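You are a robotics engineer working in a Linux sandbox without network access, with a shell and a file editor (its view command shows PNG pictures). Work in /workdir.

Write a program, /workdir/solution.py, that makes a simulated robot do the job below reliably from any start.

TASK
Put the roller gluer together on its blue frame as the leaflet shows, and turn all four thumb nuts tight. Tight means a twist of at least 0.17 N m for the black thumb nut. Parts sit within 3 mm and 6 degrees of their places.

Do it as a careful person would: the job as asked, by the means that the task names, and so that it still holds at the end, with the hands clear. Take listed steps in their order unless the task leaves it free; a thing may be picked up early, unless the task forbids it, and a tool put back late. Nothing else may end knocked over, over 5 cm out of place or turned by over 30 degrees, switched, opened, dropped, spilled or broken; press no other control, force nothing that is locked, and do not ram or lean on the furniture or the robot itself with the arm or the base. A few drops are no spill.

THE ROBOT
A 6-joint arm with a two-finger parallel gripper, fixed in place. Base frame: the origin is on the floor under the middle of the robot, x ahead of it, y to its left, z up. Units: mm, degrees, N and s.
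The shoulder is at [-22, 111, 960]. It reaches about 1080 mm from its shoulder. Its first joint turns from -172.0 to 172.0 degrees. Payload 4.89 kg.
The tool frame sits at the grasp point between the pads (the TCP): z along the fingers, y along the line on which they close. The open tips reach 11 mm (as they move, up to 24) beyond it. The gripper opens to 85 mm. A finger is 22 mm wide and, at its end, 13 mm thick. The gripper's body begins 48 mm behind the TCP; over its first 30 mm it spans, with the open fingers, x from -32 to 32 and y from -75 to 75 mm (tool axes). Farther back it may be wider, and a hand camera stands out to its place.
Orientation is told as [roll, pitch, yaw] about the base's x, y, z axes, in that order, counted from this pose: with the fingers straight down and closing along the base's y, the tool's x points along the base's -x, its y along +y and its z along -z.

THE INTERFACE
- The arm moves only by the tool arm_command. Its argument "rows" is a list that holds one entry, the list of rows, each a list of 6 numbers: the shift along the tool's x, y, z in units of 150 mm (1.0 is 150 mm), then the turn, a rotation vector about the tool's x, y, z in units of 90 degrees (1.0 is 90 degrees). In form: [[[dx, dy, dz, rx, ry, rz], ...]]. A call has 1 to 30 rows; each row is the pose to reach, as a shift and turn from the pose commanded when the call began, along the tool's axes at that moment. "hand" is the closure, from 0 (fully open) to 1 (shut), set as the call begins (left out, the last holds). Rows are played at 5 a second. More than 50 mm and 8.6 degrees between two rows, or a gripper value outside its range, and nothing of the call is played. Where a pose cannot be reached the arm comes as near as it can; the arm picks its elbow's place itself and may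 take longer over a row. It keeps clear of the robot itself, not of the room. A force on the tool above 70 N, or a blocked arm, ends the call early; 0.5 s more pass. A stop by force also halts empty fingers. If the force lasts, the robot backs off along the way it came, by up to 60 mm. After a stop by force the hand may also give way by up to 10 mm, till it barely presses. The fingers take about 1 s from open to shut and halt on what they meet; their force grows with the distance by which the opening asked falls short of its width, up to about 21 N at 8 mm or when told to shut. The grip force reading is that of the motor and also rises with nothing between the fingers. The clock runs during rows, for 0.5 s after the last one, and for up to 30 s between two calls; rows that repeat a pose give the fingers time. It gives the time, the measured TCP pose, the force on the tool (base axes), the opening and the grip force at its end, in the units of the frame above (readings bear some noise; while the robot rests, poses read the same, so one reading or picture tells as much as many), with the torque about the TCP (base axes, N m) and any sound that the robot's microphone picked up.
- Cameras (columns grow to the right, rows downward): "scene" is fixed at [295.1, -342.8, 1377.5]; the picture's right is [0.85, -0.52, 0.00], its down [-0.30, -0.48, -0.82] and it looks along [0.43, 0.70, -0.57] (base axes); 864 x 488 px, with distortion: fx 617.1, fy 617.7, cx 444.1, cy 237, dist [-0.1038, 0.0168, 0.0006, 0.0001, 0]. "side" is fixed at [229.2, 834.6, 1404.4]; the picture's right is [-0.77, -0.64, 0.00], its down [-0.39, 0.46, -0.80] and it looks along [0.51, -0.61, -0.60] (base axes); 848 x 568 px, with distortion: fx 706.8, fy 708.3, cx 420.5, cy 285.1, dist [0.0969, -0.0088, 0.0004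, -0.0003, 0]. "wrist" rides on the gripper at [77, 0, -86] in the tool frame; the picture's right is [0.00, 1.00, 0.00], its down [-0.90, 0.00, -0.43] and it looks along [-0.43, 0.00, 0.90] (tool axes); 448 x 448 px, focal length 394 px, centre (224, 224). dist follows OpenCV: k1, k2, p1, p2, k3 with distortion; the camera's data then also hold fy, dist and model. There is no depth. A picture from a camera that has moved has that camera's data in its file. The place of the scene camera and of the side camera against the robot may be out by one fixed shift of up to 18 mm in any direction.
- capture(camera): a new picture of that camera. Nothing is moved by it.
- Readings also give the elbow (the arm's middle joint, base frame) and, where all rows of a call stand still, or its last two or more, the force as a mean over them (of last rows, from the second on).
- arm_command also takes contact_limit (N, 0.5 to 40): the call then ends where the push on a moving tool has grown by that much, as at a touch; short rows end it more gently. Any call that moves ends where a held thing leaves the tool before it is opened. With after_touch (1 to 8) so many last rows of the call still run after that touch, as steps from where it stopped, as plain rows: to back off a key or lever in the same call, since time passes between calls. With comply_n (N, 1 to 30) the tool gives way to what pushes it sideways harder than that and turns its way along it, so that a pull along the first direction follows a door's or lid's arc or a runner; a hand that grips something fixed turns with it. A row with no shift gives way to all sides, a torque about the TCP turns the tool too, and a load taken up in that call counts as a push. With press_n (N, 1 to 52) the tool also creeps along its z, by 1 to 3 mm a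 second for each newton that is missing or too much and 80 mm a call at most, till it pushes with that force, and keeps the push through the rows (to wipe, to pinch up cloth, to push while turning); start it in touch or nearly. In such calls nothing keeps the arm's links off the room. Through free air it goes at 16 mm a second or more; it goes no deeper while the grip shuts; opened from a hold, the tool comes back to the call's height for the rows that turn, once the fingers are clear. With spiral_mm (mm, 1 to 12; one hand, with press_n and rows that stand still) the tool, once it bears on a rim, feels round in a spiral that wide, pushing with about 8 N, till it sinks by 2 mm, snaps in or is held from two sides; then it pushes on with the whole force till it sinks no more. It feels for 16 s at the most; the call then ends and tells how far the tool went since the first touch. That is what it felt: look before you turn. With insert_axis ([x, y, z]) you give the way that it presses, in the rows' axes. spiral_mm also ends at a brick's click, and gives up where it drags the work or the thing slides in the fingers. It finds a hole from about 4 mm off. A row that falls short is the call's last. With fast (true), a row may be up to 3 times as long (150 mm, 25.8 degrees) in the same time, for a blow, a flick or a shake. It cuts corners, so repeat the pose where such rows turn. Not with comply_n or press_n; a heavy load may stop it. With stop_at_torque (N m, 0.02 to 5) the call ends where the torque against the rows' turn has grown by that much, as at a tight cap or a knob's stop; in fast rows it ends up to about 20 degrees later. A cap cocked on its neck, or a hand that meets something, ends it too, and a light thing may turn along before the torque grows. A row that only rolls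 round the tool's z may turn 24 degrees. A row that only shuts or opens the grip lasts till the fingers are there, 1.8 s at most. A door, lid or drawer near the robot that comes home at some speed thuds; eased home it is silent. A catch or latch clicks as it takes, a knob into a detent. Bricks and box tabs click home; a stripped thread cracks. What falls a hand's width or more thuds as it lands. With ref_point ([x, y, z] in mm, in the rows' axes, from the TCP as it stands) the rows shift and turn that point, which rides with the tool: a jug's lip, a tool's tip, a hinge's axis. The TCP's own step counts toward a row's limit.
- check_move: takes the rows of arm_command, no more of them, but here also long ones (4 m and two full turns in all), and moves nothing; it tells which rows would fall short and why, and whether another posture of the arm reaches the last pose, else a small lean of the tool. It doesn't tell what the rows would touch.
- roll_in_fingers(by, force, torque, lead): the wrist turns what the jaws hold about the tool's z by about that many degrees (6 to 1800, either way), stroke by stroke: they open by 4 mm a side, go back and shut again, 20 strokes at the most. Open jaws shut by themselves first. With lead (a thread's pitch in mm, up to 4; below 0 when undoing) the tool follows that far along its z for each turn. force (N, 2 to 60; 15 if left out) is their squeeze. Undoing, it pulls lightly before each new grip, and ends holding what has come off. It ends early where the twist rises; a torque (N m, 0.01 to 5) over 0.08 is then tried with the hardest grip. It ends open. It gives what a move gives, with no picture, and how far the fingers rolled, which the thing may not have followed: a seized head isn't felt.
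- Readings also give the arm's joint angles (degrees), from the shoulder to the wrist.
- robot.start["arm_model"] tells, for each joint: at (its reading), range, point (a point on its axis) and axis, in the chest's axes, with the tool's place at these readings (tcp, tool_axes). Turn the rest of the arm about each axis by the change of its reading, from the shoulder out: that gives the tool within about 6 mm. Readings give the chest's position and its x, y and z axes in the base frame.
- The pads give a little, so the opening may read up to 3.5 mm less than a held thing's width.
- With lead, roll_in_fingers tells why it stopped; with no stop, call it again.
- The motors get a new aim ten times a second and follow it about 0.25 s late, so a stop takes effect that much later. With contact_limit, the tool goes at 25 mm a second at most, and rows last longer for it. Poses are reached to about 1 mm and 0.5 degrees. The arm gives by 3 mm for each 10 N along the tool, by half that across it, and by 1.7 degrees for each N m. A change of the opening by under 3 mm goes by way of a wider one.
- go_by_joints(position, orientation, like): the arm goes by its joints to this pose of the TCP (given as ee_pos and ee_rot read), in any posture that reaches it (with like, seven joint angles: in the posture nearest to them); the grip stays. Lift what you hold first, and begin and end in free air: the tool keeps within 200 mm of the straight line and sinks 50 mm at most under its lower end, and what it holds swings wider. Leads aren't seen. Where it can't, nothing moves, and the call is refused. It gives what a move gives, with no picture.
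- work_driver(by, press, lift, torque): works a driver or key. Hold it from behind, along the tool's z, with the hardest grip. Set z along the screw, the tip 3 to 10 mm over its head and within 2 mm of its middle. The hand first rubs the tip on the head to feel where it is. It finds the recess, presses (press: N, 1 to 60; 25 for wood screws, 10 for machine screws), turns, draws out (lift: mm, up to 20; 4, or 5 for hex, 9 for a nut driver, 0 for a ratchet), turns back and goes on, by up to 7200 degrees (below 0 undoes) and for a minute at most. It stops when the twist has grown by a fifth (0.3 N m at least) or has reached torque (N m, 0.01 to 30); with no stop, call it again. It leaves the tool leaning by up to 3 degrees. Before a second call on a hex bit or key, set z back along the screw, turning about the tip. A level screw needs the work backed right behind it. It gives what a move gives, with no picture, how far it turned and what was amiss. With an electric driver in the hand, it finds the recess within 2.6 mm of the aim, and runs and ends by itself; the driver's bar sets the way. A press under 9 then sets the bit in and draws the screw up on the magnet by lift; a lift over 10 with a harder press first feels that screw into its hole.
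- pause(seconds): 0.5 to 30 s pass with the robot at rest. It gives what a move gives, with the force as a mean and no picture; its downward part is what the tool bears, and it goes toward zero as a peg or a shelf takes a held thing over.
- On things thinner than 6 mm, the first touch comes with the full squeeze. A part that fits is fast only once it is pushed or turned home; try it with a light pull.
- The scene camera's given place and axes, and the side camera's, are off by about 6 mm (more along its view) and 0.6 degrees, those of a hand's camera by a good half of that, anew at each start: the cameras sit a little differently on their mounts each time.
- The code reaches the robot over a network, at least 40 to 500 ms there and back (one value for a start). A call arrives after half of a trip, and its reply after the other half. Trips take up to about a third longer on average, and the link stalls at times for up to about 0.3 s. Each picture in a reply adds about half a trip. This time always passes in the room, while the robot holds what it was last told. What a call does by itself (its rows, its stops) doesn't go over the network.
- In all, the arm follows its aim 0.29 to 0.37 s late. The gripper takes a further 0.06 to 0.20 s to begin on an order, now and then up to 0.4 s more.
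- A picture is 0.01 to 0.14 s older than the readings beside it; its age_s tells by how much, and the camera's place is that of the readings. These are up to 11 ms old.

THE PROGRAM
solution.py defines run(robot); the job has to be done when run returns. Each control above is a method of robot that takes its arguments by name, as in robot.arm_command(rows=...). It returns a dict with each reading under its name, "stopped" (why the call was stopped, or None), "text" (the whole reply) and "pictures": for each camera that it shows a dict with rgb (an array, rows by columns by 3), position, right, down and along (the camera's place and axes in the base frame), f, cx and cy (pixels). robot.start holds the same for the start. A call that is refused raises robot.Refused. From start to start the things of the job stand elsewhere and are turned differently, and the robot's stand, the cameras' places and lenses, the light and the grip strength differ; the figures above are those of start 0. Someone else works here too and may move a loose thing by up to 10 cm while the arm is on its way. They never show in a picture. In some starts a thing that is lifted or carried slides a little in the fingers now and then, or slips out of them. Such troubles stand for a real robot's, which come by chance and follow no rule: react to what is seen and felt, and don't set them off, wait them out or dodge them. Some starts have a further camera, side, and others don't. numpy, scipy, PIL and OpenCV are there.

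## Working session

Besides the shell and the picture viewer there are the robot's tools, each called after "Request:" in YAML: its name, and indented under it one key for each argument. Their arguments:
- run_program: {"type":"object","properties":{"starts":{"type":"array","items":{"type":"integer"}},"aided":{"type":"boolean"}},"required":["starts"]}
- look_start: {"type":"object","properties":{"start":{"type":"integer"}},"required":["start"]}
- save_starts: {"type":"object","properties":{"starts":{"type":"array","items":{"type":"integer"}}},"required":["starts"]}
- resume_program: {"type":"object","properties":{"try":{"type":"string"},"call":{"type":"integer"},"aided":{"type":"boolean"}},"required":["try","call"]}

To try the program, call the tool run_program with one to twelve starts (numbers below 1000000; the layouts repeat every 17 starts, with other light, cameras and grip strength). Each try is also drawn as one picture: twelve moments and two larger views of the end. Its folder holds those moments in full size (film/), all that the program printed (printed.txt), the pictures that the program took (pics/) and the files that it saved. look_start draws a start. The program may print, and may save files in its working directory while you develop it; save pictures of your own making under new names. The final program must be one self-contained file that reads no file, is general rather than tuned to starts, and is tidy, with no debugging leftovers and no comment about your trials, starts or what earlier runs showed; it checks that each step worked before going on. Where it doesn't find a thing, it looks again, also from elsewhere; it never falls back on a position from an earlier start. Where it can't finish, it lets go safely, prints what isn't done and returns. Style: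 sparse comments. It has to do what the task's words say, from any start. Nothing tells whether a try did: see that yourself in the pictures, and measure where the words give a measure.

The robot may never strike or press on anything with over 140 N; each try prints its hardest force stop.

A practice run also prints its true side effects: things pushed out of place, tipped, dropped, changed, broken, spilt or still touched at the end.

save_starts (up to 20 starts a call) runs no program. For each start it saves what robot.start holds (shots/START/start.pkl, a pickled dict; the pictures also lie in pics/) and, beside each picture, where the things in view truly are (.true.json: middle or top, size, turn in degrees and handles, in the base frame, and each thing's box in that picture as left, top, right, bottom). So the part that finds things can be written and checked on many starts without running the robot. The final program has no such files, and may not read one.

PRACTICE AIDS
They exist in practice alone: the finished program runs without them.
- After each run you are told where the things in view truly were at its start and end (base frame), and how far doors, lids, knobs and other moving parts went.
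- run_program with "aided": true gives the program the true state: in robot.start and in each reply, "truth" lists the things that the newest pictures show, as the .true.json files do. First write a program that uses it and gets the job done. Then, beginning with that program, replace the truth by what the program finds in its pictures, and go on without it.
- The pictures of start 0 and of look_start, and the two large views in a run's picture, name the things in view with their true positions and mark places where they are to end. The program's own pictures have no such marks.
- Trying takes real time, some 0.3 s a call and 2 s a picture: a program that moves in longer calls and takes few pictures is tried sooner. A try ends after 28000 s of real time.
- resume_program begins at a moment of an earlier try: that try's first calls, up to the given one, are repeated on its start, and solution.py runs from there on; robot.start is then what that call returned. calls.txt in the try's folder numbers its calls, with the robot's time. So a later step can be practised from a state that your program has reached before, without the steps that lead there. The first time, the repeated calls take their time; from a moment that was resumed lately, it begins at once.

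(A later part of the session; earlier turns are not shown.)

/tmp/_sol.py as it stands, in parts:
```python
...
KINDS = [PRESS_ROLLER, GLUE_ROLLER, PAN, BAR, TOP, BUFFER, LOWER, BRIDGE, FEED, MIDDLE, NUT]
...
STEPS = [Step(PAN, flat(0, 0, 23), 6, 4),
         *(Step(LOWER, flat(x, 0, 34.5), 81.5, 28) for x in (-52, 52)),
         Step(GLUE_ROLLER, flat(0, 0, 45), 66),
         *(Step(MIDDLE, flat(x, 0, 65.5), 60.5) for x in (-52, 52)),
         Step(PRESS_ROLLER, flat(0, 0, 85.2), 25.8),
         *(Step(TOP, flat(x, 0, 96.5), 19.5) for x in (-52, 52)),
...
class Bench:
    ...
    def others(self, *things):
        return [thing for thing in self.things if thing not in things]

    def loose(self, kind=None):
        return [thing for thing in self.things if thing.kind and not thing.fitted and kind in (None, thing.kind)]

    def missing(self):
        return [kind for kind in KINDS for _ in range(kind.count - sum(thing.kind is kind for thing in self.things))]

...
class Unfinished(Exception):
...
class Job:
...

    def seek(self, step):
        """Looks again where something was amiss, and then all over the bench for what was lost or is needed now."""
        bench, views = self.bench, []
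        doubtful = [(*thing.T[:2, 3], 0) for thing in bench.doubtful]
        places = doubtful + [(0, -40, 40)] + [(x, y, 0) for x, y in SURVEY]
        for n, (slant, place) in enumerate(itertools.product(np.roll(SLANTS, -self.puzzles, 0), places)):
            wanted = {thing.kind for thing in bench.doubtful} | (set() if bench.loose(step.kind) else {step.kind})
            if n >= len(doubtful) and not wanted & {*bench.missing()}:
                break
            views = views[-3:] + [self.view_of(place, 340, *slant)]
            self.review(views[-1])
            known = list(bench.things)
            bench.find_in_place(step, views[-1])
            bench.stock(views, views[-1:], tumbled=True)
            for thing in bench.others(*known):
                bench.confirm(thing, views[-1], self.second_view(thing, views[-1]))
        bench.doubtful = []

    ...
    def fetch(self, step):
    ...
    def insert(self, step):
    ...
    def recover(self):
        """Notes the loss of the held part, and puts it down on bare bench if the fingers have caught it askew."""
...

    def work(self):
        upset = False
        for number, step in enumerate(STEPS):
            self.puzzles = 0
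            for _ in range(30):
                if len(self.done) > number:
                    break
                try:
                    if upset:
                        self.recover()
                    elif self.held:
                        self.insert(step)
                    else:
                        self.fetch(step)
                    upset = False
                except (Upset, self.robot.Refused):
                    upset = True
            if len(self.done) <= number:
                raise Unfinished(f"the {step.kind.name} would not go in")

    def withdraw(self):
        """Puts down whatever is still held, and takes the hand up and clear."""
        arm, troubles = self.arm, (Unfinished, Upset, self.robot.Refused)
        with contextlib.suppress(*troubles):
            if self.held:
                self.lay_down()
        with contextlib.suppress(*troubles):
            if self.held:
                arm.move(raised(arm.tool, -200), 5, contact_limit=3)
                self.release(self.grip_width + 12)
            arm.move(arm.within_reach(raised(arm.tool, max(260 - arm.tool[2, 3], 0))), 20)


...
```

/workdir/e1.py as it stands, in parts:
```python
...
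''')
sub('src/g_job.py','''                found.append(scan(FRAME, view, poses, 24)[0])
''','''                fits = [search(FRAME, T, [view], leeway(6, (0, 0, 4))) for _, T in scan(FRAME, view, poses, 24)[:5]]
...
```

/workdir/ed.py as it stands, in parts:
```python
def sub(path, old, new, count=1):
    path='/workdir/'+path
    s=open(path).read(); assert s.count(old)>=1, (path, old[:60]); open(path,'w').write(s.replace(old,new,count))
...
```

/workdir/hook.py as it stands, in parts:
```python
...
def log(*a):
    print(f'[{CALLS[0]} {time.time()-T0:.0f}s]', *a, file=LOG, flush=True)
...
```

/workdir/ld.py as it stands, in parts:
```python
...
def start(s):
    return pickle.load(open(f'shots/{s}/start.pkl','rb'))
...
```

```bash
cd /workdir && python - <<'E'
from ed import *
f='src/g_job.py'
s=open(f).read()
a=s.index('    def work(self):'); b=s.index('    def withdraw(self):')
s=s[:a]+'''    def fit(self, step):
        upset, before, self.puzzles = False, len(self.done), 0
        for _ in range(30):
            try:
                if upset:
                    self.recover()
                elif self.held:
                    self.insert(step)
                else:
                    self.fetch(step)
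                upset = False
            except (Upset, self.robot.Refused):
                upset = True
            if len(self.done) > before:
                return
        raise Unfinished(f"the {step.kind.name} would not go in")

    def work(self):
        bench = self.bench
        for step in STEPS:
            try:
                self.fit(step)
            except Unfinished:
                if self.held:
                    raise
                # What is believed about the loose parts may be wrong, so stock is taken anew.
                bench.things, bench.doubtful, bench.overlooked = bench.others(*bench.loose()), [], KINDS
                self.seek(step, everywhere=True)
                self.fit(step)

'''+s[b:]
open(f,'w').write(s)
sub(f,'def seek(self, step):','def seek(self, step, everywhere=False):')
sub(f,'''            if n >= len(doubtful) and not wanted & {*bench.missing()}:''','''            if n >= len(places if everywhere else doubtful) and not wanted & {*bench.missing()}:''')
open('inject.py','w').write('''# dev: forces the last resort once in some starts
_fit = Job.fit; INJ = [True]
def fit(self, step):
    h = int(self.robot.start['pictures']['wrist']['rgb'].astype(int).sum())
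    if INJ[0] and h % 3 == 0 and len(self.done) == (h // 3) % 15:
        INJ[0] = False; log('INJECT'); print('injected at', len(self.done)); raise Unfinished('injected')
    _fit(self, step)
Job.fit = fit
''')
E
awk 'length>120' src/*.py; cp -r src src_037; python build.py hook.py inject.py; python -m pyflakes /tmp/_sol.py 2>/dev/null | head; python -c "import dev" && grep -n "def fit\b\|def fit(" solution.py
```

```text
2120 lines
1899:    def fit(self, step):
2115:def fit(self, step):
```

Request:
run_program:
  starts: [385,374,375,376,377,379,380,382,388,389,402,407]

```text
start 385: the program ran to its end; ended at 1398 s after 315 calls; force stops 0; side effects: none; picture: runs/037_start385/film.png
truly, at the start (base frame, mm): brass lower bearing middle [814.0, -334.0, 750.0], turned 25.0 degrees; brass lower bearing middle [478.0, -242.0, 750.0], turned -34.0 degrees; white middle bearing middle [642.0, -624.0, 760.0], turned -59.0 degrees; white middle bearing middle [730.0, -281.0, 760.0], turned -60.0 degrees; red top bearing middle [610.0, -283.0, 750.0], turned -173.0 degrees; red top bearing middle [776.0, -411.0, 750.0], turned 129.0 degrees; orange glue pan middle [738.0, -540.0, 752.0], turned 21.0 degrees; brass glue roller middle [573.0, -530.0, 776.0], turned -178.0 degrees; green press roller middle [482.0, -418.0, 768.0], turned -58.0 degrees; silver bridge plate middle [343.0, -459.0, 753.0], turned -87.0 degrees; yellow rubber buffer middle [424.0, -273.0, 745.0], turned -77.0 degrees; yellow rubber buffer middle [365.0, -234.0, 745.0], turned 136.0 degrees; cream feed plate middle [444.0, -498.0, 745.0], turned 9.0 degrees; purple guide bar middle [688.0, -352.0, 747.0], turned -79.0 degrees; black thumb nut middle [540.0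, -213.0, 748.0], turned 34.0 degrees; black thumb nut middle [464.0, -357.0, 748.0], turned -67.0 degrees
truly, at the end (base frame, mm): brass lower bearing middle [607.0, -375.0, 774.0], turned 0.0 degrees; brass lower bearing middle [503.0, -375.0, 774.0], turned 0.0 degrees; white middle bearing middle [504.0, -375.0, 805.0], turned 0.0 degrees; white middle bearing middle [608.0, -375.0, 805.0], turned 0.0 degrees; red top bearing middle [503.0, -375.0, 836.0], turned 0.0 degrees; red top bearing middle [608.0, -375.0, 836.0], turned 180.0 degrees; orange glue pan middle [555.0, -375.0, 764.0], turned -180.0 degrees; brass glue roller middle [542.0, -375.0, 785.0], turned 180.0 degrees; green press roller middle [554.0, -375.0, 825.0], turned 0.0 degrees; silver bridge plate middle [555.0, -376.0, 859.0], turned 0.0 degrees; yellow rubber buffer middle [502.0, -394.0, 859.0], turned -57.0 degrees; yellow rubber buffer middle [607.0, -355.0, 859.0], turned 139.0 degrees; cream feed plate middle [545.0, -288.0, 804.0], turned 180.0 degrees; purple guide bar middle [529.0, -280.0, 816.0], turned 0.0 degrees; black thumb nut middle [503.0, -394.0, 872.0], turned -101.0 degrees; black thumb nut middle [529.0, -252.0, 831.0], turned -104.0 degrees
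The gluer is together, and its four thumb nuts are tight.
done 18 calls 315 1746s MB 396 cpu 135

start 374: the program ran to its end; ended at 1575 s after 381 calls; force stops 0; side effects: none; picture: runs/037_start374/film.png
truly, at the start (base frame, mm): brass lower bearing middle [927.0, 330.0, 750.0], turned 179.0 degrees; brass lower bearing middle [548.0, 474.0, 750.0], turned 107.0 degrees; white middle bearing middle [610.0, 461.0, 760.0], turned 171.0 degrees; white middle bearing middle [816.0, 442.0, 760.0], turned 128.0 degrees; red top bearing middle [611.0, 379.0, 750.0], turned -11.0 degrees; red top bearing middle [671.0, 533.0, 750.0], turned 111.0 degrees; orange glue pan middle [691.0, 431.0, 752.0], turned -78.0 degrees; brass glue roller middle [825.0, 266.0, 776.0], turned -93.0 degrees; green press roller middle [678.0, 121.0, 756.0], turned 62.0 degrees; silver bridge plate middle [830.0, 38.0, 753.0], turned 1.0 degrees; yellow rubber buffer middle [552.0, 187.0, 745.0], turned -122.0 degrees; yellow rubber buffer middle [757.0, 130.0, 745.0], turned 97.0 degrees; cream feed plate middle [836.0, 135.0, 745.0], turned -92.0 degrees; purple guide bar middle [546.0, 380.0, 747.0], turned 156.0 degrees; black thumb nut middle [704.0, 102.0, 748.0], turned 46.0 degrees; black thumb nut middle [708.0, 374.0, 748.0], turned 97.0 degrees
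truly, at the end (base frame, mm): brass lower bearing middle [675.0, 203.0, 774.0], turned 90.0 degrees; brass lower bearing middle [675.0, 308.0, 774.0], turned 90.0 degrees; white middle bearing middle [675.0, 307.0, 805.0], turned 90.0 degrees; white middle bearing middle [675.0, 204.0, 805.0], turned 90.0 degrees; red top bearing middle [675.0, 204.0, 836.0], turned 90.0 degrees; red top bearing middle [675.0, 307.0, 836.0], turned 90.0 degrees; orange glue pan middle [675.0, 255.0, 764.0], turned -90.0 degrees; brass glue roller middle [675.0, 242.0, 785.0], turned -90.0 degrees; green press roller middle [675.0, 256.0, 825.0], turned 90.0 degrees; silver bridge plate middle [674.0, 254.0, 859.0], turned 90.0 degrees; yellow rubber buffer middle [694.0, 203.0, 859.0], turned 144.0 degrees; yellow rubber buffer middle [655.0, 308.0, 859.0], turned 121.0 degrees; cream feed plate middle [588.0, 245.0, 804.0], turned -90.0 degrees; purple guide bar middle [580.0, 229.0, 816.0], turned 90.0 degrees; black thumb nut middle [552.0, 229.0, 831.0], turned -8.0 degrees; black thumb nut middle [655.0, 307.0, 872.0], turned -85.0 degrees
injected at 8
The gluer is together, and its four thumb nuts are tight.
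done 18 calls 381 1919s MB 384 cpu 171

start 375: the program ran to its end; ended at 1329 s after 331 calls; force stops 0; side effects: none; picture: runs/037_start375/film.png
truly, at the start (base frame, mm): brass lower bearing middle [562.0, 389.0, 750.0], turned 176.0 degrees; brass lower bearing middle [499.0, 216.0, 750.0], turned -163.0 degrees; white middle bearing middle [468.0, 33.0, 760.0], turned -24.0 degrees; white middle bearing middle [634.0, 419.0, 760.0], turned 172.0 degrees; red top bearing middle [537.0, 309.0, 750.0], turned 66.0 degrees; red top bearing middle [478.0, 404.0, 750.0], turned -114.0 degrees; orange glue pan middle [767.0, 371.0, 752.0], turned 78.0 degrees; brass glue roller middle [738.0, 171.0, 776.0], turned -90.0 degrees; green press roller middle [603.0, 46.0, 756.0], turned -170.0 degrees; silver bridge plate middle [713.0, -55.0, 753.0], turned 2.0 degrees; yellow rubber buffer middle [800.0, 248.0, 745.0], turned 141.0 degrees; yellow rubber buffer middle [579.0, 253.0, 745.0], turned 57.0 degrees; cream feed plate middle [754.0, 52.0, 745.0], turned 82.0 degrees; purple guide bar middle [652.0, 334.0, 747.0], turned -132.0 degrees; black thumb nut middle [446.0, 272.0, 748.0], turned 149.0 degrees; black thumb nut middle [475.0, -62.0, 748.0], turned -58.0 degrees
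truly, at the end (base frame, mm): brass lower bearing middle [575.0, 103.0, 774.0], turned 90.0 degrees; brass lower bearing middle [575.0, 207.0, 774.0], turned -91.0 degrees; white middle bearing middle [575.0, 207.0, 805.0], turned 90.0 degrees; white middle bearing middle [575.0, 103.0, 805.0], turned -90.0 degrees; red top bearing middle [575.0, 207.0, 836.0], turned 91.0 degrees; red top bearing middle [575.0, 103.0, 836.0], turned -90.0 degrees; orange glue pan middle [576.0, 154.0, 764.0], turned 90.0 degrees; brass glue roller middle [575.0, 142.0, 785.0], turned -90.0 degrees; green press roller middle [575.0, 155.0, 825.0], turned -90.0 degrees; silver bridge plate middle [576.0, 155.0, 859.0], turned 90.0 degrees; yellow rubber buffer middle [556.0, 207.0, 859.0], turned 156.0 degrees; yellow rubber buffer middle [595.0, 104.0, 859.0], turned 112.0 degrees; cream feed plate middle [488.0, 145.0, 804.0], turned -90.0 degrees; purple guide bar middle [479.0, 129.0, 816.0], turned -90.0 degrees; black thumb nut middle [594.0, 103.0, 872.0], turned 23.0 degrees; black thumb nut middle [452.0, 129.0, 831.0], turned -34.0 degrees
The gluer is together, and its four thumb nuts are tight.
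done 18 calls 331 1721s MB 387 cpu 118

start 376: the program ran to its end; ended at 1239 s after 293 calls; force stops 0; side effects: none; picture: runs/037_start376/film.png
truly, at the start (base frame, mm): brass lower bearing middle [497.0, 417.0, 750.0], turned -174.0 degrees; brass lower bearing middle [440.0, 68.0, 750.0], turned -139.0 degrees; white middle bearing middle [484.0, 125.0, 760.0], turned 90.0 degrees; white middle bearing middle [825.0, 343.0, 760.0], turned -35.0 degrees; red top bearing middle [553.0, 477.0, 750.0], turned -107.0 degrees; red top bearing middle [787.0, 462.0, 750.0], turned 123.0 degrees; orange glue pan middle [593.0, 403.0, 752.0], turned -117.0 degrees; brass glue roller middle [581.0, 113.0, 773.0], turned -77.0 degrees; green press roller middle [740.0, 95.0, 756.0], turned -175.0 degrees; silver bridge plate middle [751.0, -5.0, 753.0], turned 145.0 degrees; yellow rubber buffer middle [620.0, 0.0, 745.0], turned -126.0 degrees; yellow rubber buffer middle [437.0, -19.0, 745.0], turned -9.0 degrees; cream feed plate middle [550.0, 49.0, 745.0], turned -174.0 degrees; purple guide bar middle [722.0, 396.0, 747.0], turned -80.0 degrees; black thumb nut middle [446.0, -60.0, 748.0], turned -149.0 degrees; black thumb nut middle [474.0, 259.0, 748.0], turned 8.0 degrees
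truly, at the end (base frame, mm): brass lower bearing middle [575.0, 153.0, 774.0], turned -90.0 degrees; brass lower bearing middle [575.0, 257.0, 774.0], turned -90.0 degrees; white middle bearing middle [575.0, 258.0, 805.0], turned 90.0 degrees; white middle bearing middle [575.0, 153.0, 805.0], turned -90.0 degrees; red top bearing middle [575.0, 258.0, 836.0], turned -90.0 degrees; red top bearing middle [574.0, 153.0, 836.0], turned 90.0 degrees; orange glue pan middle [576.0, 206.0, 764.0], turned -90.0 degrees; brass glue roller middle [575.0, 192.0, 785.0], turned -90.0 degrees; green press roller middle [575.0, 205.0, 825.0], turned -90.0 degrees; silver bridge plate middle [576.0, 205.0, 859.0], turned -90.0 degrees; yellow rubber buffer middle [595.0, 154.0, 859.0], turned -108.0 degrees; yellow rubber buffer middle [555.0, 257.0, 859.0], turned 96.0 degrees; cream feed plate middle [488.0, 196.0, 804.0], turned -90.0 degrees; purple guide bar middle [479.0, 179.0, 816.0], turned -90.0 degrees; black thumb nut middle [507.0, 179.0, 831.0], turned -134.0 degrees; black thumb nut middle [594.0, 153.0, 872.0], turned -86.0 degrees
The gluer is together, and its four thumb nuts are tight.
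done 18 calls 293 1536s MB 380 cpu 89

start 377: the program ran to its end; ended at 1369 s after 307 calls; force stops 0; side effects: none; picture: runs/037_start377/film.png
truly, at the start (base frame, mm): brass lower bearing middle [710.0, 287.0, 750.0], turned -132.0 degrees; brass lower bearing middle [769.0, 334.0, 750.0], turned -99.0 degrees; white middle bearing middle [639.0, 76.0, 760.0], turned 140.0 degrees; white middle bearing middle [848.0, 356.0, 760.0], turned -155.0 degrees; red top bearing middle [641.0, 264.0, 750.0], turned -103.0 degrees; red top bearing middle [697.0, 222.0, 750.0], turned 18.0 degrees; orange glue pan middle [966.0, 316.0, 752.0], turned -87.0 degrees; brass glue roller middle [949.0, 64.0, 773.0], turned -42.0 degrees; green press roller middle [685.0, -8.0, 756.0], turned 177.0 degrees; silver bridge plate middle [918.0, -61.0, 753.0], turned -6.0 degrees; yellow rubber buffer middle [758.0, 44.0, 745.0], turned 170.0 degrees; yellow rubber buffer middle [817.0, -35.0, 745.0], turned 120.0 degrees; cream feed plate middle [923.0, 50.0, 745.0], turned -125.0 degrees; purple guide bar middle [687.0, 403.0, 747.0], turned 64.0 degrees; black thumb nut middle [656.0, -73.0, 748.0], turned 6.0 degrees; black thumb nut middle [635.0, 219.0, 748.0], turned 41.0 degrees
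truly, at the end (base frame, mm): brass lower bearing middle [775.0, 208.0, 774.0], turned -90.0 degrees; brass lower bearing middle [775.0, 103.0, 774.0], turned -90.0 degrees; white middle bearing middle [775.0, 208.0, 805.0], turned -90.0 degrees; white middle bearing middle [775.0, 103.0, 805.0], turned -90.0 degrees; red top bearing middle [775.0, 103.0, 836.0], turned -90.0 degrees; red top bearing middle [775.0, 208.0, 836.0], turned 90.0 degrees; orange glue pan middle [775.0, 155.0, 764.0], turned 90.0 degrees; brass glue roller middle [775.0, 142.0, 785.0], turned -90.0 degrees; green press roller middle [775.0, 154.0, 825.0], turned -90.0 degrees; silver bridge plate middle [775.0, 156.0, 859.0], turned 90.0 degrees; yellow rubber buffer middle [795.0, 104.0, 859.0], turned -167.0 degrees; yellow rubber buffer middle [756.0, 208.0, 859.0], turned 114.0 degrees; cream feed plate middle [687.0, 147.0, 804.0], turned -90.0 degrees; purple guide bar middle [680.0, 129.0, 816.0], turned 90.0 degrees; black thumb nut middle [652.0, 129.0, 831.0], turned -106.0 degrees; black thumb nut middle [794.0, 103.0, 872.0], turned -177.0 degrees
The gluer is together, and its four thumb nuts are tight.
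done 18 calls 307 1650s MB 371 cpu 97

start 379: the program ran to its end; ended at 1287 s after 292 calls; force stops 0; side effects: none; picture: runs/037_start379/film.png
truly, at the start (base frame, mm): brass lower bearing middle [696.0, 377.0, 750.0], turned 154.0 degrees; brass lower bearing middle [659.0, 295.0, 750.0], turned 145.0 degrees; white middle bearing middle [875.0, 326.0, 760.0], turned 114.0 degrees; white middle bearing middle [599.0, 478.0, 760.0], turned -164.0 degrees; red top bearing middle [591.0, 331.0, 750.0], turned -92.0 degrees; red top bearing middle [772.0, 369.0, 750.0], turned -42.0 degrees; orange glue pan middle [932.0, 432.0, 752.0], turned -43.0 degrees; brass glue roller middle [950.0, 164.0, 764.0], turned 85.0 degrees; green press roller middle [643.0, 96.0, 756.0], turned 36.0 degrees; silver bridge plate middle [873.0, -17.0, 753.0], turned 4.0 degrees; yellow rubber buffer middle [571.0, -6.0, 745.0], turned -178.0 degrees; yellow rubber buffer middle [610.0, 21.0, 745.0], turned -17.0 degrees; cream feed plate middle [837.0, 85.0, 745.0], turned 177.0 degrees; purple guide bar middle [849.0, 409.0, 747.0], turned 10.0 degrees; black thumb nut middle [603.0, 273.0, 748.0], turned -55.0 degrees; black thumb nut middle [738.0, 36.0, 748.0], turned -41.0 degrees
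truly, at the end (base frame, mm): brass lower bearing middle [725.0, 257.0, 774.0], turned 89.0 degrees; brass lower bearing middle [725.0, 153.0, 774.0], turned -90.0 degrees; white middle bearing middle [725.0, 258.0, 805.0], turned 90.0 degrees; white middle bearing middle [725.0, 154.0, 805.0], turned -90.0 degrees; red top bearing middle [725.0, 258.0, 836.0], turned -90.0 degrees; red top bearing middle [725.0, 153.0, 836.0], turned -90.0 degrees; orange glue pan middle [725.0, 206.0, 764.0], turned -90.0 degrees; brass glue roller middle [725.0, 193.0, 785.0], turned -90.0 degrees; green press roller middle [725.0, 205.0, 825.0], turned 90.0 degrees; silver bridge plate middle [725.0, 205.0, 859.0], turned 91.0 degrees; yellow rubber buffer middle [706.0, 258.0, 859.0], turned -170.0 degrees; yellow rubber buffer middle [744.0, 154.0, 859.0], turned -46.0 degrees; cream feed plate middle [638.0, 195.0, 804.0], turned -90.0 degrees; purple guide bar middle [630.0, 180.0, 816.0], turned 90.0 degrees; black thumb nut middle [744.0, 153.0, 872.0], turned -143.0 degrees; black thumb nut middle [705.0, 257.0, 872.0], turned 144.0 degrees
The gluer is together, and its four thumb nuts are tight.
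done 18 calls 292 1688s MB 370 cpu 97

start 380: the program ran to its end; ended at 2494 s after 760 calls; force stops 0; side effects: none; picture: runs/037_start380/film.png
truly, at the start (base frame, mm): brass lower bearing middle [884.0, 393.0, 750.0], turned -78.0 degrees; brass lower bearing middle [530.0, 286.0, 750.0], turned -36.0 degrees; white middle bearing middle [524.0, 353.0, 760.0], turned -30.0 degrees; white middle bearing middle [686.0, 20.0, 760.0], turned 17.0 degrees; red top bearing middle [617.0, 483.0, 750.0], turned 21.0 degrees; red top bearing middle [596.0, 361.0, 750.0], turned 178.0 degrees; orange glue pan middle [666.0, 342.0, 752.0], turned 24.0 degrees; brass glue roller middle [843.0, 147.0, 766.0], turned 22.0 degrees; green press roller middle [589.0, 69.0, 756.0], turned 86.0 degrees; silver bridge plate middle [787.0, -15.0, 753.0], turned -4.0 degrees; yellow rubber buffer middle [646.0, 49.0, 745.0], turned -4.0 degrees; yellow rubber buffer middle [915.0, 36.0, 745.0], turned -100.0 degrees; cream feed plate middle [815.0, 85.0, 745.0], turned -92.0 degrees; purple guide bar middle [911.0, 168.0, 747.0], turned 18.0 degrees; black thumb nut middle [726.0, 77.0, 748.0], turned -33.0 degrees; black thumb nut middle [634.0, -29.0, 748.0], turned -6.0 degrees
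truly, at the end (base frame, mm): brass lower bearing middle [675.0, 153.0, 774.0], turned -90.0 degrees; brass lower bearing middle [675.0, 257.0, 774.0], turned -90.0 degrees; white middle bearing middle [675.0, 257.0, 805.0], turned -90.0 degrees; white middle bearing middle [675.0, 153.0, 805.0], turned 91.0 degrees; red top bearing middle [675.0, 153.0, 848.0], turned 90.0 degrees; red top bearing middle [675.0, 257.0, 836.0], turned -90.0 degrees; orange glue pan middle [675.0, 206.0, 764.0], turned -90.0 degrees; brass glue roller middle [675.0, 191.0, 785.0], turned -90.0 degrees; green press roller middle [675.0, 204.0, 825.0], turned -90.0 degrees; silver bridge plate middle [699.0, 221.0, 859.0], turned 120.0 degrees; yellow rubber buffer middle [656.0, 258.0, 859.0], turned -130.0 degrees; yellow rubber buffer middle [738.0, 192.0, 859.0], turned -36.0 degrees; cream feed plate middle [588.0, 195.0, 804.0], turned -90.0 degrees; purple guide bar middle [579.0, 179.0, 816.0], turned 90.0 degrees; black thumb nut middle [655.0, 257.0, 872.0], turned -117.0 degrees; black thumb nut middle [607.0, 179.0, 831.0], turned 7.0 degrees
Stopped: no black thumb nut was found.
Not fitted: black thumb nut
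done 17 calls 760 3333s MB 372 cpu 470

start 382: the program ran to its end; ended at 1233 s after 289 calls; force stops 0; side effects: none; picture: runs/037_start382/film.png
truly, at the start (base frame, mm): brass lower bearing middle [521.0, 539.0, 750.0], turned -129.0 degrees; brass lower bearing middle [679.0, 485.0, 750.0], turned 140.0 degrees; white middle bearing middle [570.0, 486.0, 760.0], turned 92.0 degrees; white middle bearing middle [530.0, 384.0, 760.0], turned -108.0 degrees; red top bearing middle [707.0, 550.0, 750.0], turned 39.0 degrees; red top bearing middle [658.0, 403.0, 750.0], turned -49.0 degrees; orange glue pan middle [781.0, 550.0, 752.0], turned 113.0 degrees; brass glue roller middle [779.0, 205.0, 773.0], turned -178.0 degrees; green press roller middle [565.0, 147.0, 756.0], turned -14.0 degrees; silver bridge plate middle [818.0, 98.0, 753.0], turned -11.0 degrees; yellow rubber buffer middle [466.0, 217.0, 745.0], turned 53.0 degrees; yellow rubber buffer middle [472.0, 167.0, 745.0], turned 30.0 degrees; cream feed plate middle [755.0, 212.0, 745.0], turned -103.0 degrees; purple guide bar middle [838.0, 453.0, 747.0], turned -9.0 degrees; black thumb nut middle [563.0, 432.0, 748.0], turned 164.0 degrees; black thumb nut middle [562.0, 87.0, 748.0], turned 13.0 degrees
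truly, at the end (base frame, mm): brass lower bearing middle [625.0, 253.0, 774.0], turned -91.0 degrees; brass lower bearing middle [625.0, 357.0, 774.0], turned 90.0 degrees; white middle bearing middle [625.0, 253.0, 805.0], turned 90.0 degrees; white middle bearing middle [625.0, 358.0, 805.0], turned -90.0 degrees; red top bearing middle [625.0, 253.0, 836.0], turned 90.0 degrees; red top bearing middle [625.0, 357.0, 836.0], turned 90.0 degrees; orange glue pan middle [625.0, 306.0, 764.0], turned 90.0 degrees; brass glue roller middle [625.0, 292.0, 785.0], turned -90.0 degrees; green press roller middle [625.0, 304.0, 825.0], turned 90.0 degrees; silver bridge plate middle [625.0, 306.0, 859.0], turned 90.0 degrees; yellow rubber buffer middle [645.0, 253.0, 859.0], turned 59.0 degrees; yellow rubber buffer middle [606.0, 356.0, 859.0], turned 41.0 degrees; cream feed plate middle [538.0, 296.0, 804.0], turned -90.0 degrees; purple guide bar middle [530.0, 279.0, 816.0], turned 90.0 degrees; black thumb nut middle [644.0, 253.0, 872.0], turned 117.0 degrees; black thumb nut middle [605.0, 357.0, 872.0], turned -173.0 degrees
The gluer is together, and its four thumb nuts are tight.
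done 18 calls 289 1575s MB 379 cpu 92

start 388: the program ran to its end; ended at 1477 s after 358 calls; force stops 0; side effects: none; picture: runs/037_start388/film.png
truly, at the start (base frame, mm): brass lower bearing middle [799.0, -145.0, 750.0], turned 80.0 degrees; brass lower bearing middle [809.0, 162.0, 750.0], turned -138.0 degrees; white middle bearing middle [572.0, -152.0, 760.0], turned -179.0 degrees; white middle bearing middle [759.0, -24.0, 760.0], turned -166.0 degrees; red top bearing middle [683.0, 188.0, 750.0], turned -171.0 degrees; red top bearing middle [677.0, -171.0, 750.0], turned 157.0 degrees; orange glue pan middle [852.0, -56.0, 752.0], turned -12.0 degrees; brass glue roller middle [527.0, 121.0, 764.0], turned -104.0 degrees; green press roller middle [870.0, 74.0, 756.0], turned 166.0 degrees; silver bridge plate middle [397.0, -54.0, 753.0], turned -100.0 degrees; yellow rubber buffer middle [480.0, 175.0, 745.0], turned -114.0 degrees; yellow rubber buffer middle [352.0, 178.0, 745.0], turned 175.0 degrees; cream feed plate middle [502.0, -70.0, 745.0], turned -171.0 degrees; purple guide bar middle [748.0, -129.0, 747.0], turned 10.0 degrees; black thumb nut middle [519.0, 239.0, 748.0], turned 17.0 degrees; black thumb nut middle [404.0, 127.0, 748.0], turned -157.0 degrees
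truly, at the end (base frame, mm): brass lower bearing middle [553.0, 75.0, 774.0], turned 0.0 degrees; brass lower bearing middle [657.0, 75.0, 774.0], turned -180.0 degrees; white middle bearing middle [554.0, 75.0, 805.0], turned 0.0 degrees; white middle bearing middle [657.0, 75.0, 805.0], turned 0.0 degrees; red top bearing middle [658.0, 75.0, 836.0], turned 0.0 degrees; red top bearing middle [553.0, 75.0, 836.0], turned -180.0 degrees; orange glue pan middle [604.0, 74.0, 764.0], turned 0.0 degrees; brass glue roller middle [591.0, 75.0, 785.0], turned 180.0 degrees; green press roller middle [604.0, 75.0, 825.0], turned -180.0 degrees; silver bridge plate middle [605.0, 76.0, 859.0], turned 0.0 degrees; yellow rubber buffer middle [554.0, 56.0, 859.0], turned -118.0 degrees; yellow rubber buffer middle [657.0, 94.0, 859.0], turned 178.0 degrees; cream feed plate middle [596.0, 162.0, 804.0], turned 180.0 degrees; purple guide bar middle [580.0, 171.0, 816.0], turned 0.0 degrees; black thumb nut middle [579.0, 143.0, 831.0], turned -176.0 degrees; black thumb nut middle [553.0, 56.0, 872.0], turned 10.0 degrees
The gluer is together, and its four thumb nuts are tight.
done 18 calls 358 1879s MB 360 cpu 167

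start 389: the program ran to its end; ended at 1348 s after 292 calls; force stops 0; side effects: none; picture: runs/037_start389/film.png
truly, at the start (base frame, mm): brass lower bearing middle [708.0, 451.0, 750.0], turned -137.0 degrees; brass lower bearing middle [599.0, 193.0, 750.0], turned -146.0 degrees; white middle bearing middle [852.0, 450.0, 760.0], turned 49.0 degrees; white middle bearing middle [632.0, 441.0, 760.0], turned -108.0 degrees; red top bearing middle [913.0, 494.0, 750.0], turned 111.0 degrees; red top bearing middle [768.0, 508.0, 750.0], turned -40.0 degrees; orange glue pan middle [636.0, 365.0, 752.0], turned -78.0 degrees; brass glue roller middle [875.0, 68.0, 764.0], turned 104.0 degrees; green press roller middle [674.0, 74.0, 756.0], turned -145.0 degrees; silver bridge plate middle [919.0, 115.0, 753.0], turned 115.0 degrees; yellow rubber buffer middle [731.0, 132.0, 745.0], turned 43.0 degrees; yellow rubber buffer middle [785.0, 34.0, 745.0], turned 102.0 degrees; cream feed plate middle [803.0, 149.0, 745.0], turned 171.0 degrees; purple guide bar middle [963.0, 398.0, 747.0], turned -9.0 degrees; black thumb nut middle [581.0, 19.0, 748.0], turned 97.0 degrees; black thumb nut middle [576.0, 108.0, 748.0], turned 71.0 degrees
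truly, at the end (base frame, mm): brass lower bearing middle [725.0, 307.0, 774.0], turned -90.0 degrees; brass lower bearing middle [725.0, 203.0, 774.0], turned 90.0 degrees; white middle bearing middle [725.0, 203.0, 805.0], turned 90.0 degrees; white middle bearing middle [725.0, 307.0, 805.0], turned -90.0 degrees; red top bearing middle [725.0, 203.0, 836.0], turned 90.0 degrees; red top bearing middle [725.0, 308.0, 836.0], turned -90.0 degrees; orange glue pan middle [726.0, 256.0, 764.0], turned 90.0 degrees; brass glue roller middle [725.0, 242.0, 785.0], turned -91.0 degrees; green press roller middle [725.0, 255.0, 825.0], turned -90.0 degrees; silver bridge plate middle [725.0, 256.0, 859.0], turned -90.0 degrees; yellow rubber buffer middle [745.0, 204.0, 859.0], turned -27.0 degrees; yellow rubber buffer middle [706.0, 307.0, 859.0], turned -151.0 degrees; cream feed plate middle [637.0, 246.0, 804.0], turned -92.0 degrees; purple guide bar middle [630.0, 229.0, 816.0], turned -90.0 degrees; black thumb nut middle [602.0, 229.0, 831.0], turned -26.0 degrees; black thumb nut middle [657.0, 229.0, 831.0], turned -50.0 degrees
The gluer is together, and its four thumb nuts are tight.
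done 18 calls 292 1636s MB 379 cpu 125

start 402: the program ran to its end; ended at 1399 s after 343 calls; force stops 0; side effects: none; picture: runs/037_start402/film.png
truly, at the start (base frame, mm): brass lower bearing middle [814.0, -334.0, 750.0], turned 25.0 degrees; brass lower bearing middle [478.0, -242.0, 750.0], turned -34.0 degrees; white middle bearing middle [642.0, -624.0, 760.0], turned -59.0 degrees; white middle bearing middle [730.0, -281.0, 760.0], turned -60.0 degrees; red top bearing middle [610.0, -283.0, 750.0], turned -173.0 degrees; red top bearing middle [776.0, -411.0, 750.0], turned 129.0 degrees; orange glue pan middle [738.0, -540.0, 752.0], turned 21.0 degrees; brass glue roller middle [573.0, -530.0, 776.0], turned -178.0 degrees; green press roller middle [482.0, -418.0, 768.0], turned -58.0 degrees; silver bridge plate middle [343.0, -459.0, 753.0], turned -87.0 degrees; yellow rubber buffer middle [424.0, -273.0, 745.0], turned -77.0 degrees; yellow rubber buffer middle [365.0, -234.0, 745.0], turned 136.0 degrees; cream feed plate middle [444.0, -498.0, 745.0], turned 9.0 degrees; purple guide bar middle [688.0, -352.0, 747.0], turned -79.0 degrees; black thumb nut middle [540.0, -213.0, 748.0], turned 34.0 degrees; black thumb nut middle [464.0, -357.0, 748.0], turned -67.0 degrees
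truly, at the end (base frame, mm): brass lower bearing middle [607.0, -375.0, 774.0], turned 0.0 degrees; brass lower bearing middle [503.0, -375.0, 774.0], turned 0.0 degrees; white middle bearing middle [502.0, -375.0, 805.0], turned 0.0 degrees; white middle bearing middle [607.0, -375.0, 805.0], turned 0.0 degrees; red top bearing middle [502.0, -375.0, 836.0], turned 0.0 degrees; red top bearing middle [608.0, -375.0, 836.0], turned -180.0 degrees; orange glue pan middle [555.0, -375.0, 764.0], turned -180.0 degrees; brass glue roller middle [542.0, -375.0, 785.0], turned 180.0 degrees; green press roller middle [555.0, -375.0, 825.0], turned 0.0 degrees; silver bridge plate middle [556.0, -374.0, 859.0], turned 0.0 degrees; yellow rubber buffer middle [503.0, -395.0, 859.0], turned -21.0 degrees; yellow rubber buffer middle [608.0, -356.0, 859.0], turned -157.0 degrees; cream feed plate middle [547.0, -288.0, 804.0], turned -180.0 degrees; purple guide bar middle [529.0, -280.0, 816.0], turned 0.0 degrees; black thumb nut middle [503.0, -394.0, 872.0], turned -93.0 degrees; black thumb nut middle [529.0, -252.0, 831.0], turned 145.0 degrees
The gluer is together, and its four thumb nuts are tight.
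done 18 calls 343 1810s MB 395 cpu 152

start 407: the program ran to its end; ended at 1533 s after 353 calls; force stops 0; side effects: none; picture: runs/037_start407/film.png
truly, at the start (base frame, mm): brass lower bearing middle [596.0, 81.0, 750.0], turned -98.0 degrees; brass lower bearing middle [686.0, 353.0, 750.0], turned -53.0 degrees; white middle bearing middle [617.0, 341.0, 760.0], turned -165.0 degrees; white middle bearing middle [927.0, 14.0, 760.0], turned -11.0 degrees; red top bearing middle [696.0, 406.0, 750.0], turned 60.0 degrees; red top bearing middle [616.0, 425.0, 750.0], turned 0.0 degrees; orange glue pan middle [556.0, 415.0, 752.0], turned 176.0 degrees; brass glue roller middle [630.0, -18.0, 764.0], turned 44.0 degrees; green press roller middle [783.0, 354.0, 756.0], turned -76.0 degrees; silver bridge plate middle [800.0, -45.0, 753.0], turned -2.0 degrees; yellow rubber buffer middle [729.0, 162.0, 745.0], turned -13.0 degrees; yellow rubber buffer middle [720.0, 69.0, 745.0], turned 91.0 degrees; cream feed plate middle [803.0, 54.0, 745.0], turned -73.0 degrees; purple guide bar middle [891.0, 356.0, 747.0], turned -37.0 degrees; black thumb nut middle [592.0, 208.0, 748.0], turned -61.0 degrees; black thumb nut middle [518.0, -5.0, 748.0], turned -129.0 degrees
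truly, at the end (base frame, mm): brass lower bearing middle [675.0, 103.0, 774.0], turned -90.0 degrees; brass lower bearing middle [675.0, 207.0, 774.0], turned -90.0 degrees; white middle bearing middle [675.0, 208.0, 805.0], turned -90.0 degrees; white middle bearing middle [675.0, 103.0, 805.0], turned 90.0 degrees; red top bearing middle [675.0, 208.0, 836.0], turned 90.0 degrees; red top bearing middle [675.0, 103.0, 836.0], turned 90.0 degrees; orange glue pan middle [675.0, 155.0, 764.0], turned -90.0 degrees; brass glue roller middle [675.0, 142.0, 785.0], turned -90.0 degrees; green press roller middle [675.0, 155.0, 825.0], turned 90.0 degrees; silver bridge plate middle [675.0, 156.0, 859.0], turned 90.0 degrees; yellow rubber buffer middle [695.0, 104.0, 859.0], turned -21.0 degrees; yellow rubber buffer middle [656.0, 207.0, 859.0], turned 121.0 degrees; cream feed plate middle [588.0, 146.0, 804.0], turned -90.0 degrees; purple guide bar middle [579.0, 129.0, 816.0], turned -90.0 degrees; black thumb nut middle [694.0, 103.0, 872.0], turned -169.0 degrees; black thumb nut middle [552.0, 129.0, 831.0], turned -151.0 degrees
injected at 10
The gluer is together, and its four thumb nuts are tight.
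done 18 calls 353 1904s MB 380 cpu 149
```

```bash
cd /workdir && python sm.py '037*' | tail -60 && wc -l src/*.py
```

```text
037_start374 | 4:hang@-1 | 5:spiral hang@59 | 7:hang@1 j j j | 8:v lose(bearing)#123 foundT second_view#123 v confirm#125 spiral hang@18 | 9:v foundT second_view#143 v confirm#145 second_view#145 v confirm#147 second_view#147 v confirm#149 second_view#149 v confirm#151 second_view#151 v confirm#153 second_view#153 v confirm#155 second_view#155 v confirm#157 v foundT second_view#160 v confirm#162 second_view#162 v confirm#164 v foundT second_view#167 v confirm#169 v v v spiral hang@18 | 10:uncover(plate)#190 set_aside(plate)#190 lay_down#194 second_view#201 v lose(plate)#203 v foundT second_view#206 v confirm#208 v foundT second_view#211 v confirm#213 hang@16 | 12:REJECT#255 second_view#255 v | 14:lose(plate)#283 v v v foundT second_view#291 v confirm#293 roll?#310 | END done 18 1919s
037_start375 | 3:recover#54 lose(bearing)#55 SLIP#56 v foundT second_view#59 v confirm#61 spiral hang@54 | 4:hang@4 j | 5:slid(5,0d) | 6:hang@14 | 10:set_aside(buffer)#153 lay_down#157 | 13:re | 15:regrasp lay_down#246 SLIP#247 recover#247 lose(plate)#248 v foundT second_view#252 v confirm#254 regrasp lay_down#259 | END done 18 1721s
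037_start376 | 1:set_aside(roller)#21 lay_down#25 | 11:spiral hang@15 | END done 18 1536s
037_start377 | 1:regrasp lay_down#25 | 3:spiral hang@52 | 4:hang@-1 j j | 7:hang@4 j j j | 9:spiral hang@18 | 10:set_aside(buffer)#154 lay_down#158 | END done 18 1650s
037_start379 | 1:regrasp lay_down#25 | 4:hang@-1 | 6:spiral hang@60 | 7:hang@-0 j | 8:spiral hang@18 | 9:spiral hang@18 | 13:roll?#202 | 14:roll?#222 | END done 18 1688s
037_start380 | 1:slid(3,0d) hang@3 | 2:recover#47 lose(bearing)#48 SLIP#49 v foundT second_view#52 v confirm#54 slid(4,0d) hang@55 j | 4:hang@-0 | 11:v lose(buffer)#180 foundT second_view#180 v confirm#182 set_aside(buffer)#182 uncover(buffer)#182 set_aside(nut)#182 lay_down#186 set_aside(buffer)#190 uncover(buffer)#190 lose(buffer)#190 v foundT second_view#193 v confirm#196 | 12:regrasp lay_down#212 hang@3 j j j j j j j | 13:roll?#258 roll?#259 roll?#260 roll?#261 roll?#262 second_view#265 v lose(nut)#268 v v v v v v v v v v v v v v v v v v v v v v v v v v v v v v v v v v v | 16:blind blind blind blind blind blind blind lay_down#422 SLIP#424 recover#424 lose(bar)#425 v foundT second_view#429 v confirm#431 regrasp lay_down#435 | 17:SLIP#458 recover#458 lose(nut)#459 v foundT second_view#463 v confirm#465 v v v v v v v v v v v v v v v v v v v v v v v v v v v v v v v v v v | v v v v v v v v v v v v v v v v v v v v v v v v v v v v v v v v v v v v v v v v v v v v v v v v v v v v v v v v v v v v v foundT second_view#692 v confirm#694 v v v v v v v v v v v v v v v v v v v v v v v foundT second_view#743 v
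037_start382 | 1:spiral hang@4 | 3:hang@30 j | 5:spiral hang@59 | 9:hang@2 j j j j j j j | 13:roll?#198 | 14:roll?#218 | END done 18 1575s
037_start385 | 3:spiral hang@53 | 4:set_aside(roller)#61 lay_down#66 set_aside(nut)#70 lay_down#75 | 8:spiral hang@17 | 9:regrasp lay_down#150 | 10:slid(4,0d) | 14:roll?#242 | END done 18 1746s
037_start388 | 1:v v v v v v MISSING v v v v v v v v v v v v v v v v v foundT second_view#69 v confirm#71 second_view#73 v lose(pan)#76 v foundT second_view#79 v confirm#81 spiral hang@6 | 3:spiral hang@54 | 4:hang@-0 | 9:spiral hang@19 | 14:roll?#278 | 18:regrasp lay_down#332 | END done 18 1879s
037_start389 | 1:v lose(pan)#30 foundT second_view#30 v confirm#32 | 3:spiral hang@77 | 14:roll?#221 | 15:spiral hang@29 | END done 18 1636s
037_start402 | 4:set_aside(roller)#59 lay_down#64 set_aside(nut)#68 lay_down#73 | 7:hang@1 j j j | 9:regrasp lay_down#149 | 10:SLIP#172 recover#172 lose(plate)#173 v v lose(plate)#180 foundT second_view#180 v confirm#182 v v v foundT second_view#189 v confirm#191 | 14:roll?#265 | END done 18 1810s
037_start407 | 1:spiral recover#30 lose(pan)#31 v second_view#35 v confirm#37 | 3:regrasp lay_down#55 | 4:re slid(1,2d) hang@0 j | 7:hang@2 j j j j | 9:set_aside(buffer)#142 lay_down#146 hang@9 j j j j j j | 10:set_aside(buffer)#170 lay_down#174 | 11:v foundT second_view#194 v confirm#196 second_view#196 v confirm#198 second_view#198 v confirm#200 second_view#200 v confirm#202 second_view#202 v confirm#204 second_view#204 v confirm#206 second_view#206 v confirm#208 v v v v foundT second_view#217 v confirm#219 v | 14:roll?#283 | END done 18 1904s
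  222 src/a_geom.py
  183 src/b_model.py
  144 src/c_arm.py
  312 src/d_vision.py
  282 src/e_world.py
  225 src/f_plan.py
  583 src/g_job.py
 1951 total
```

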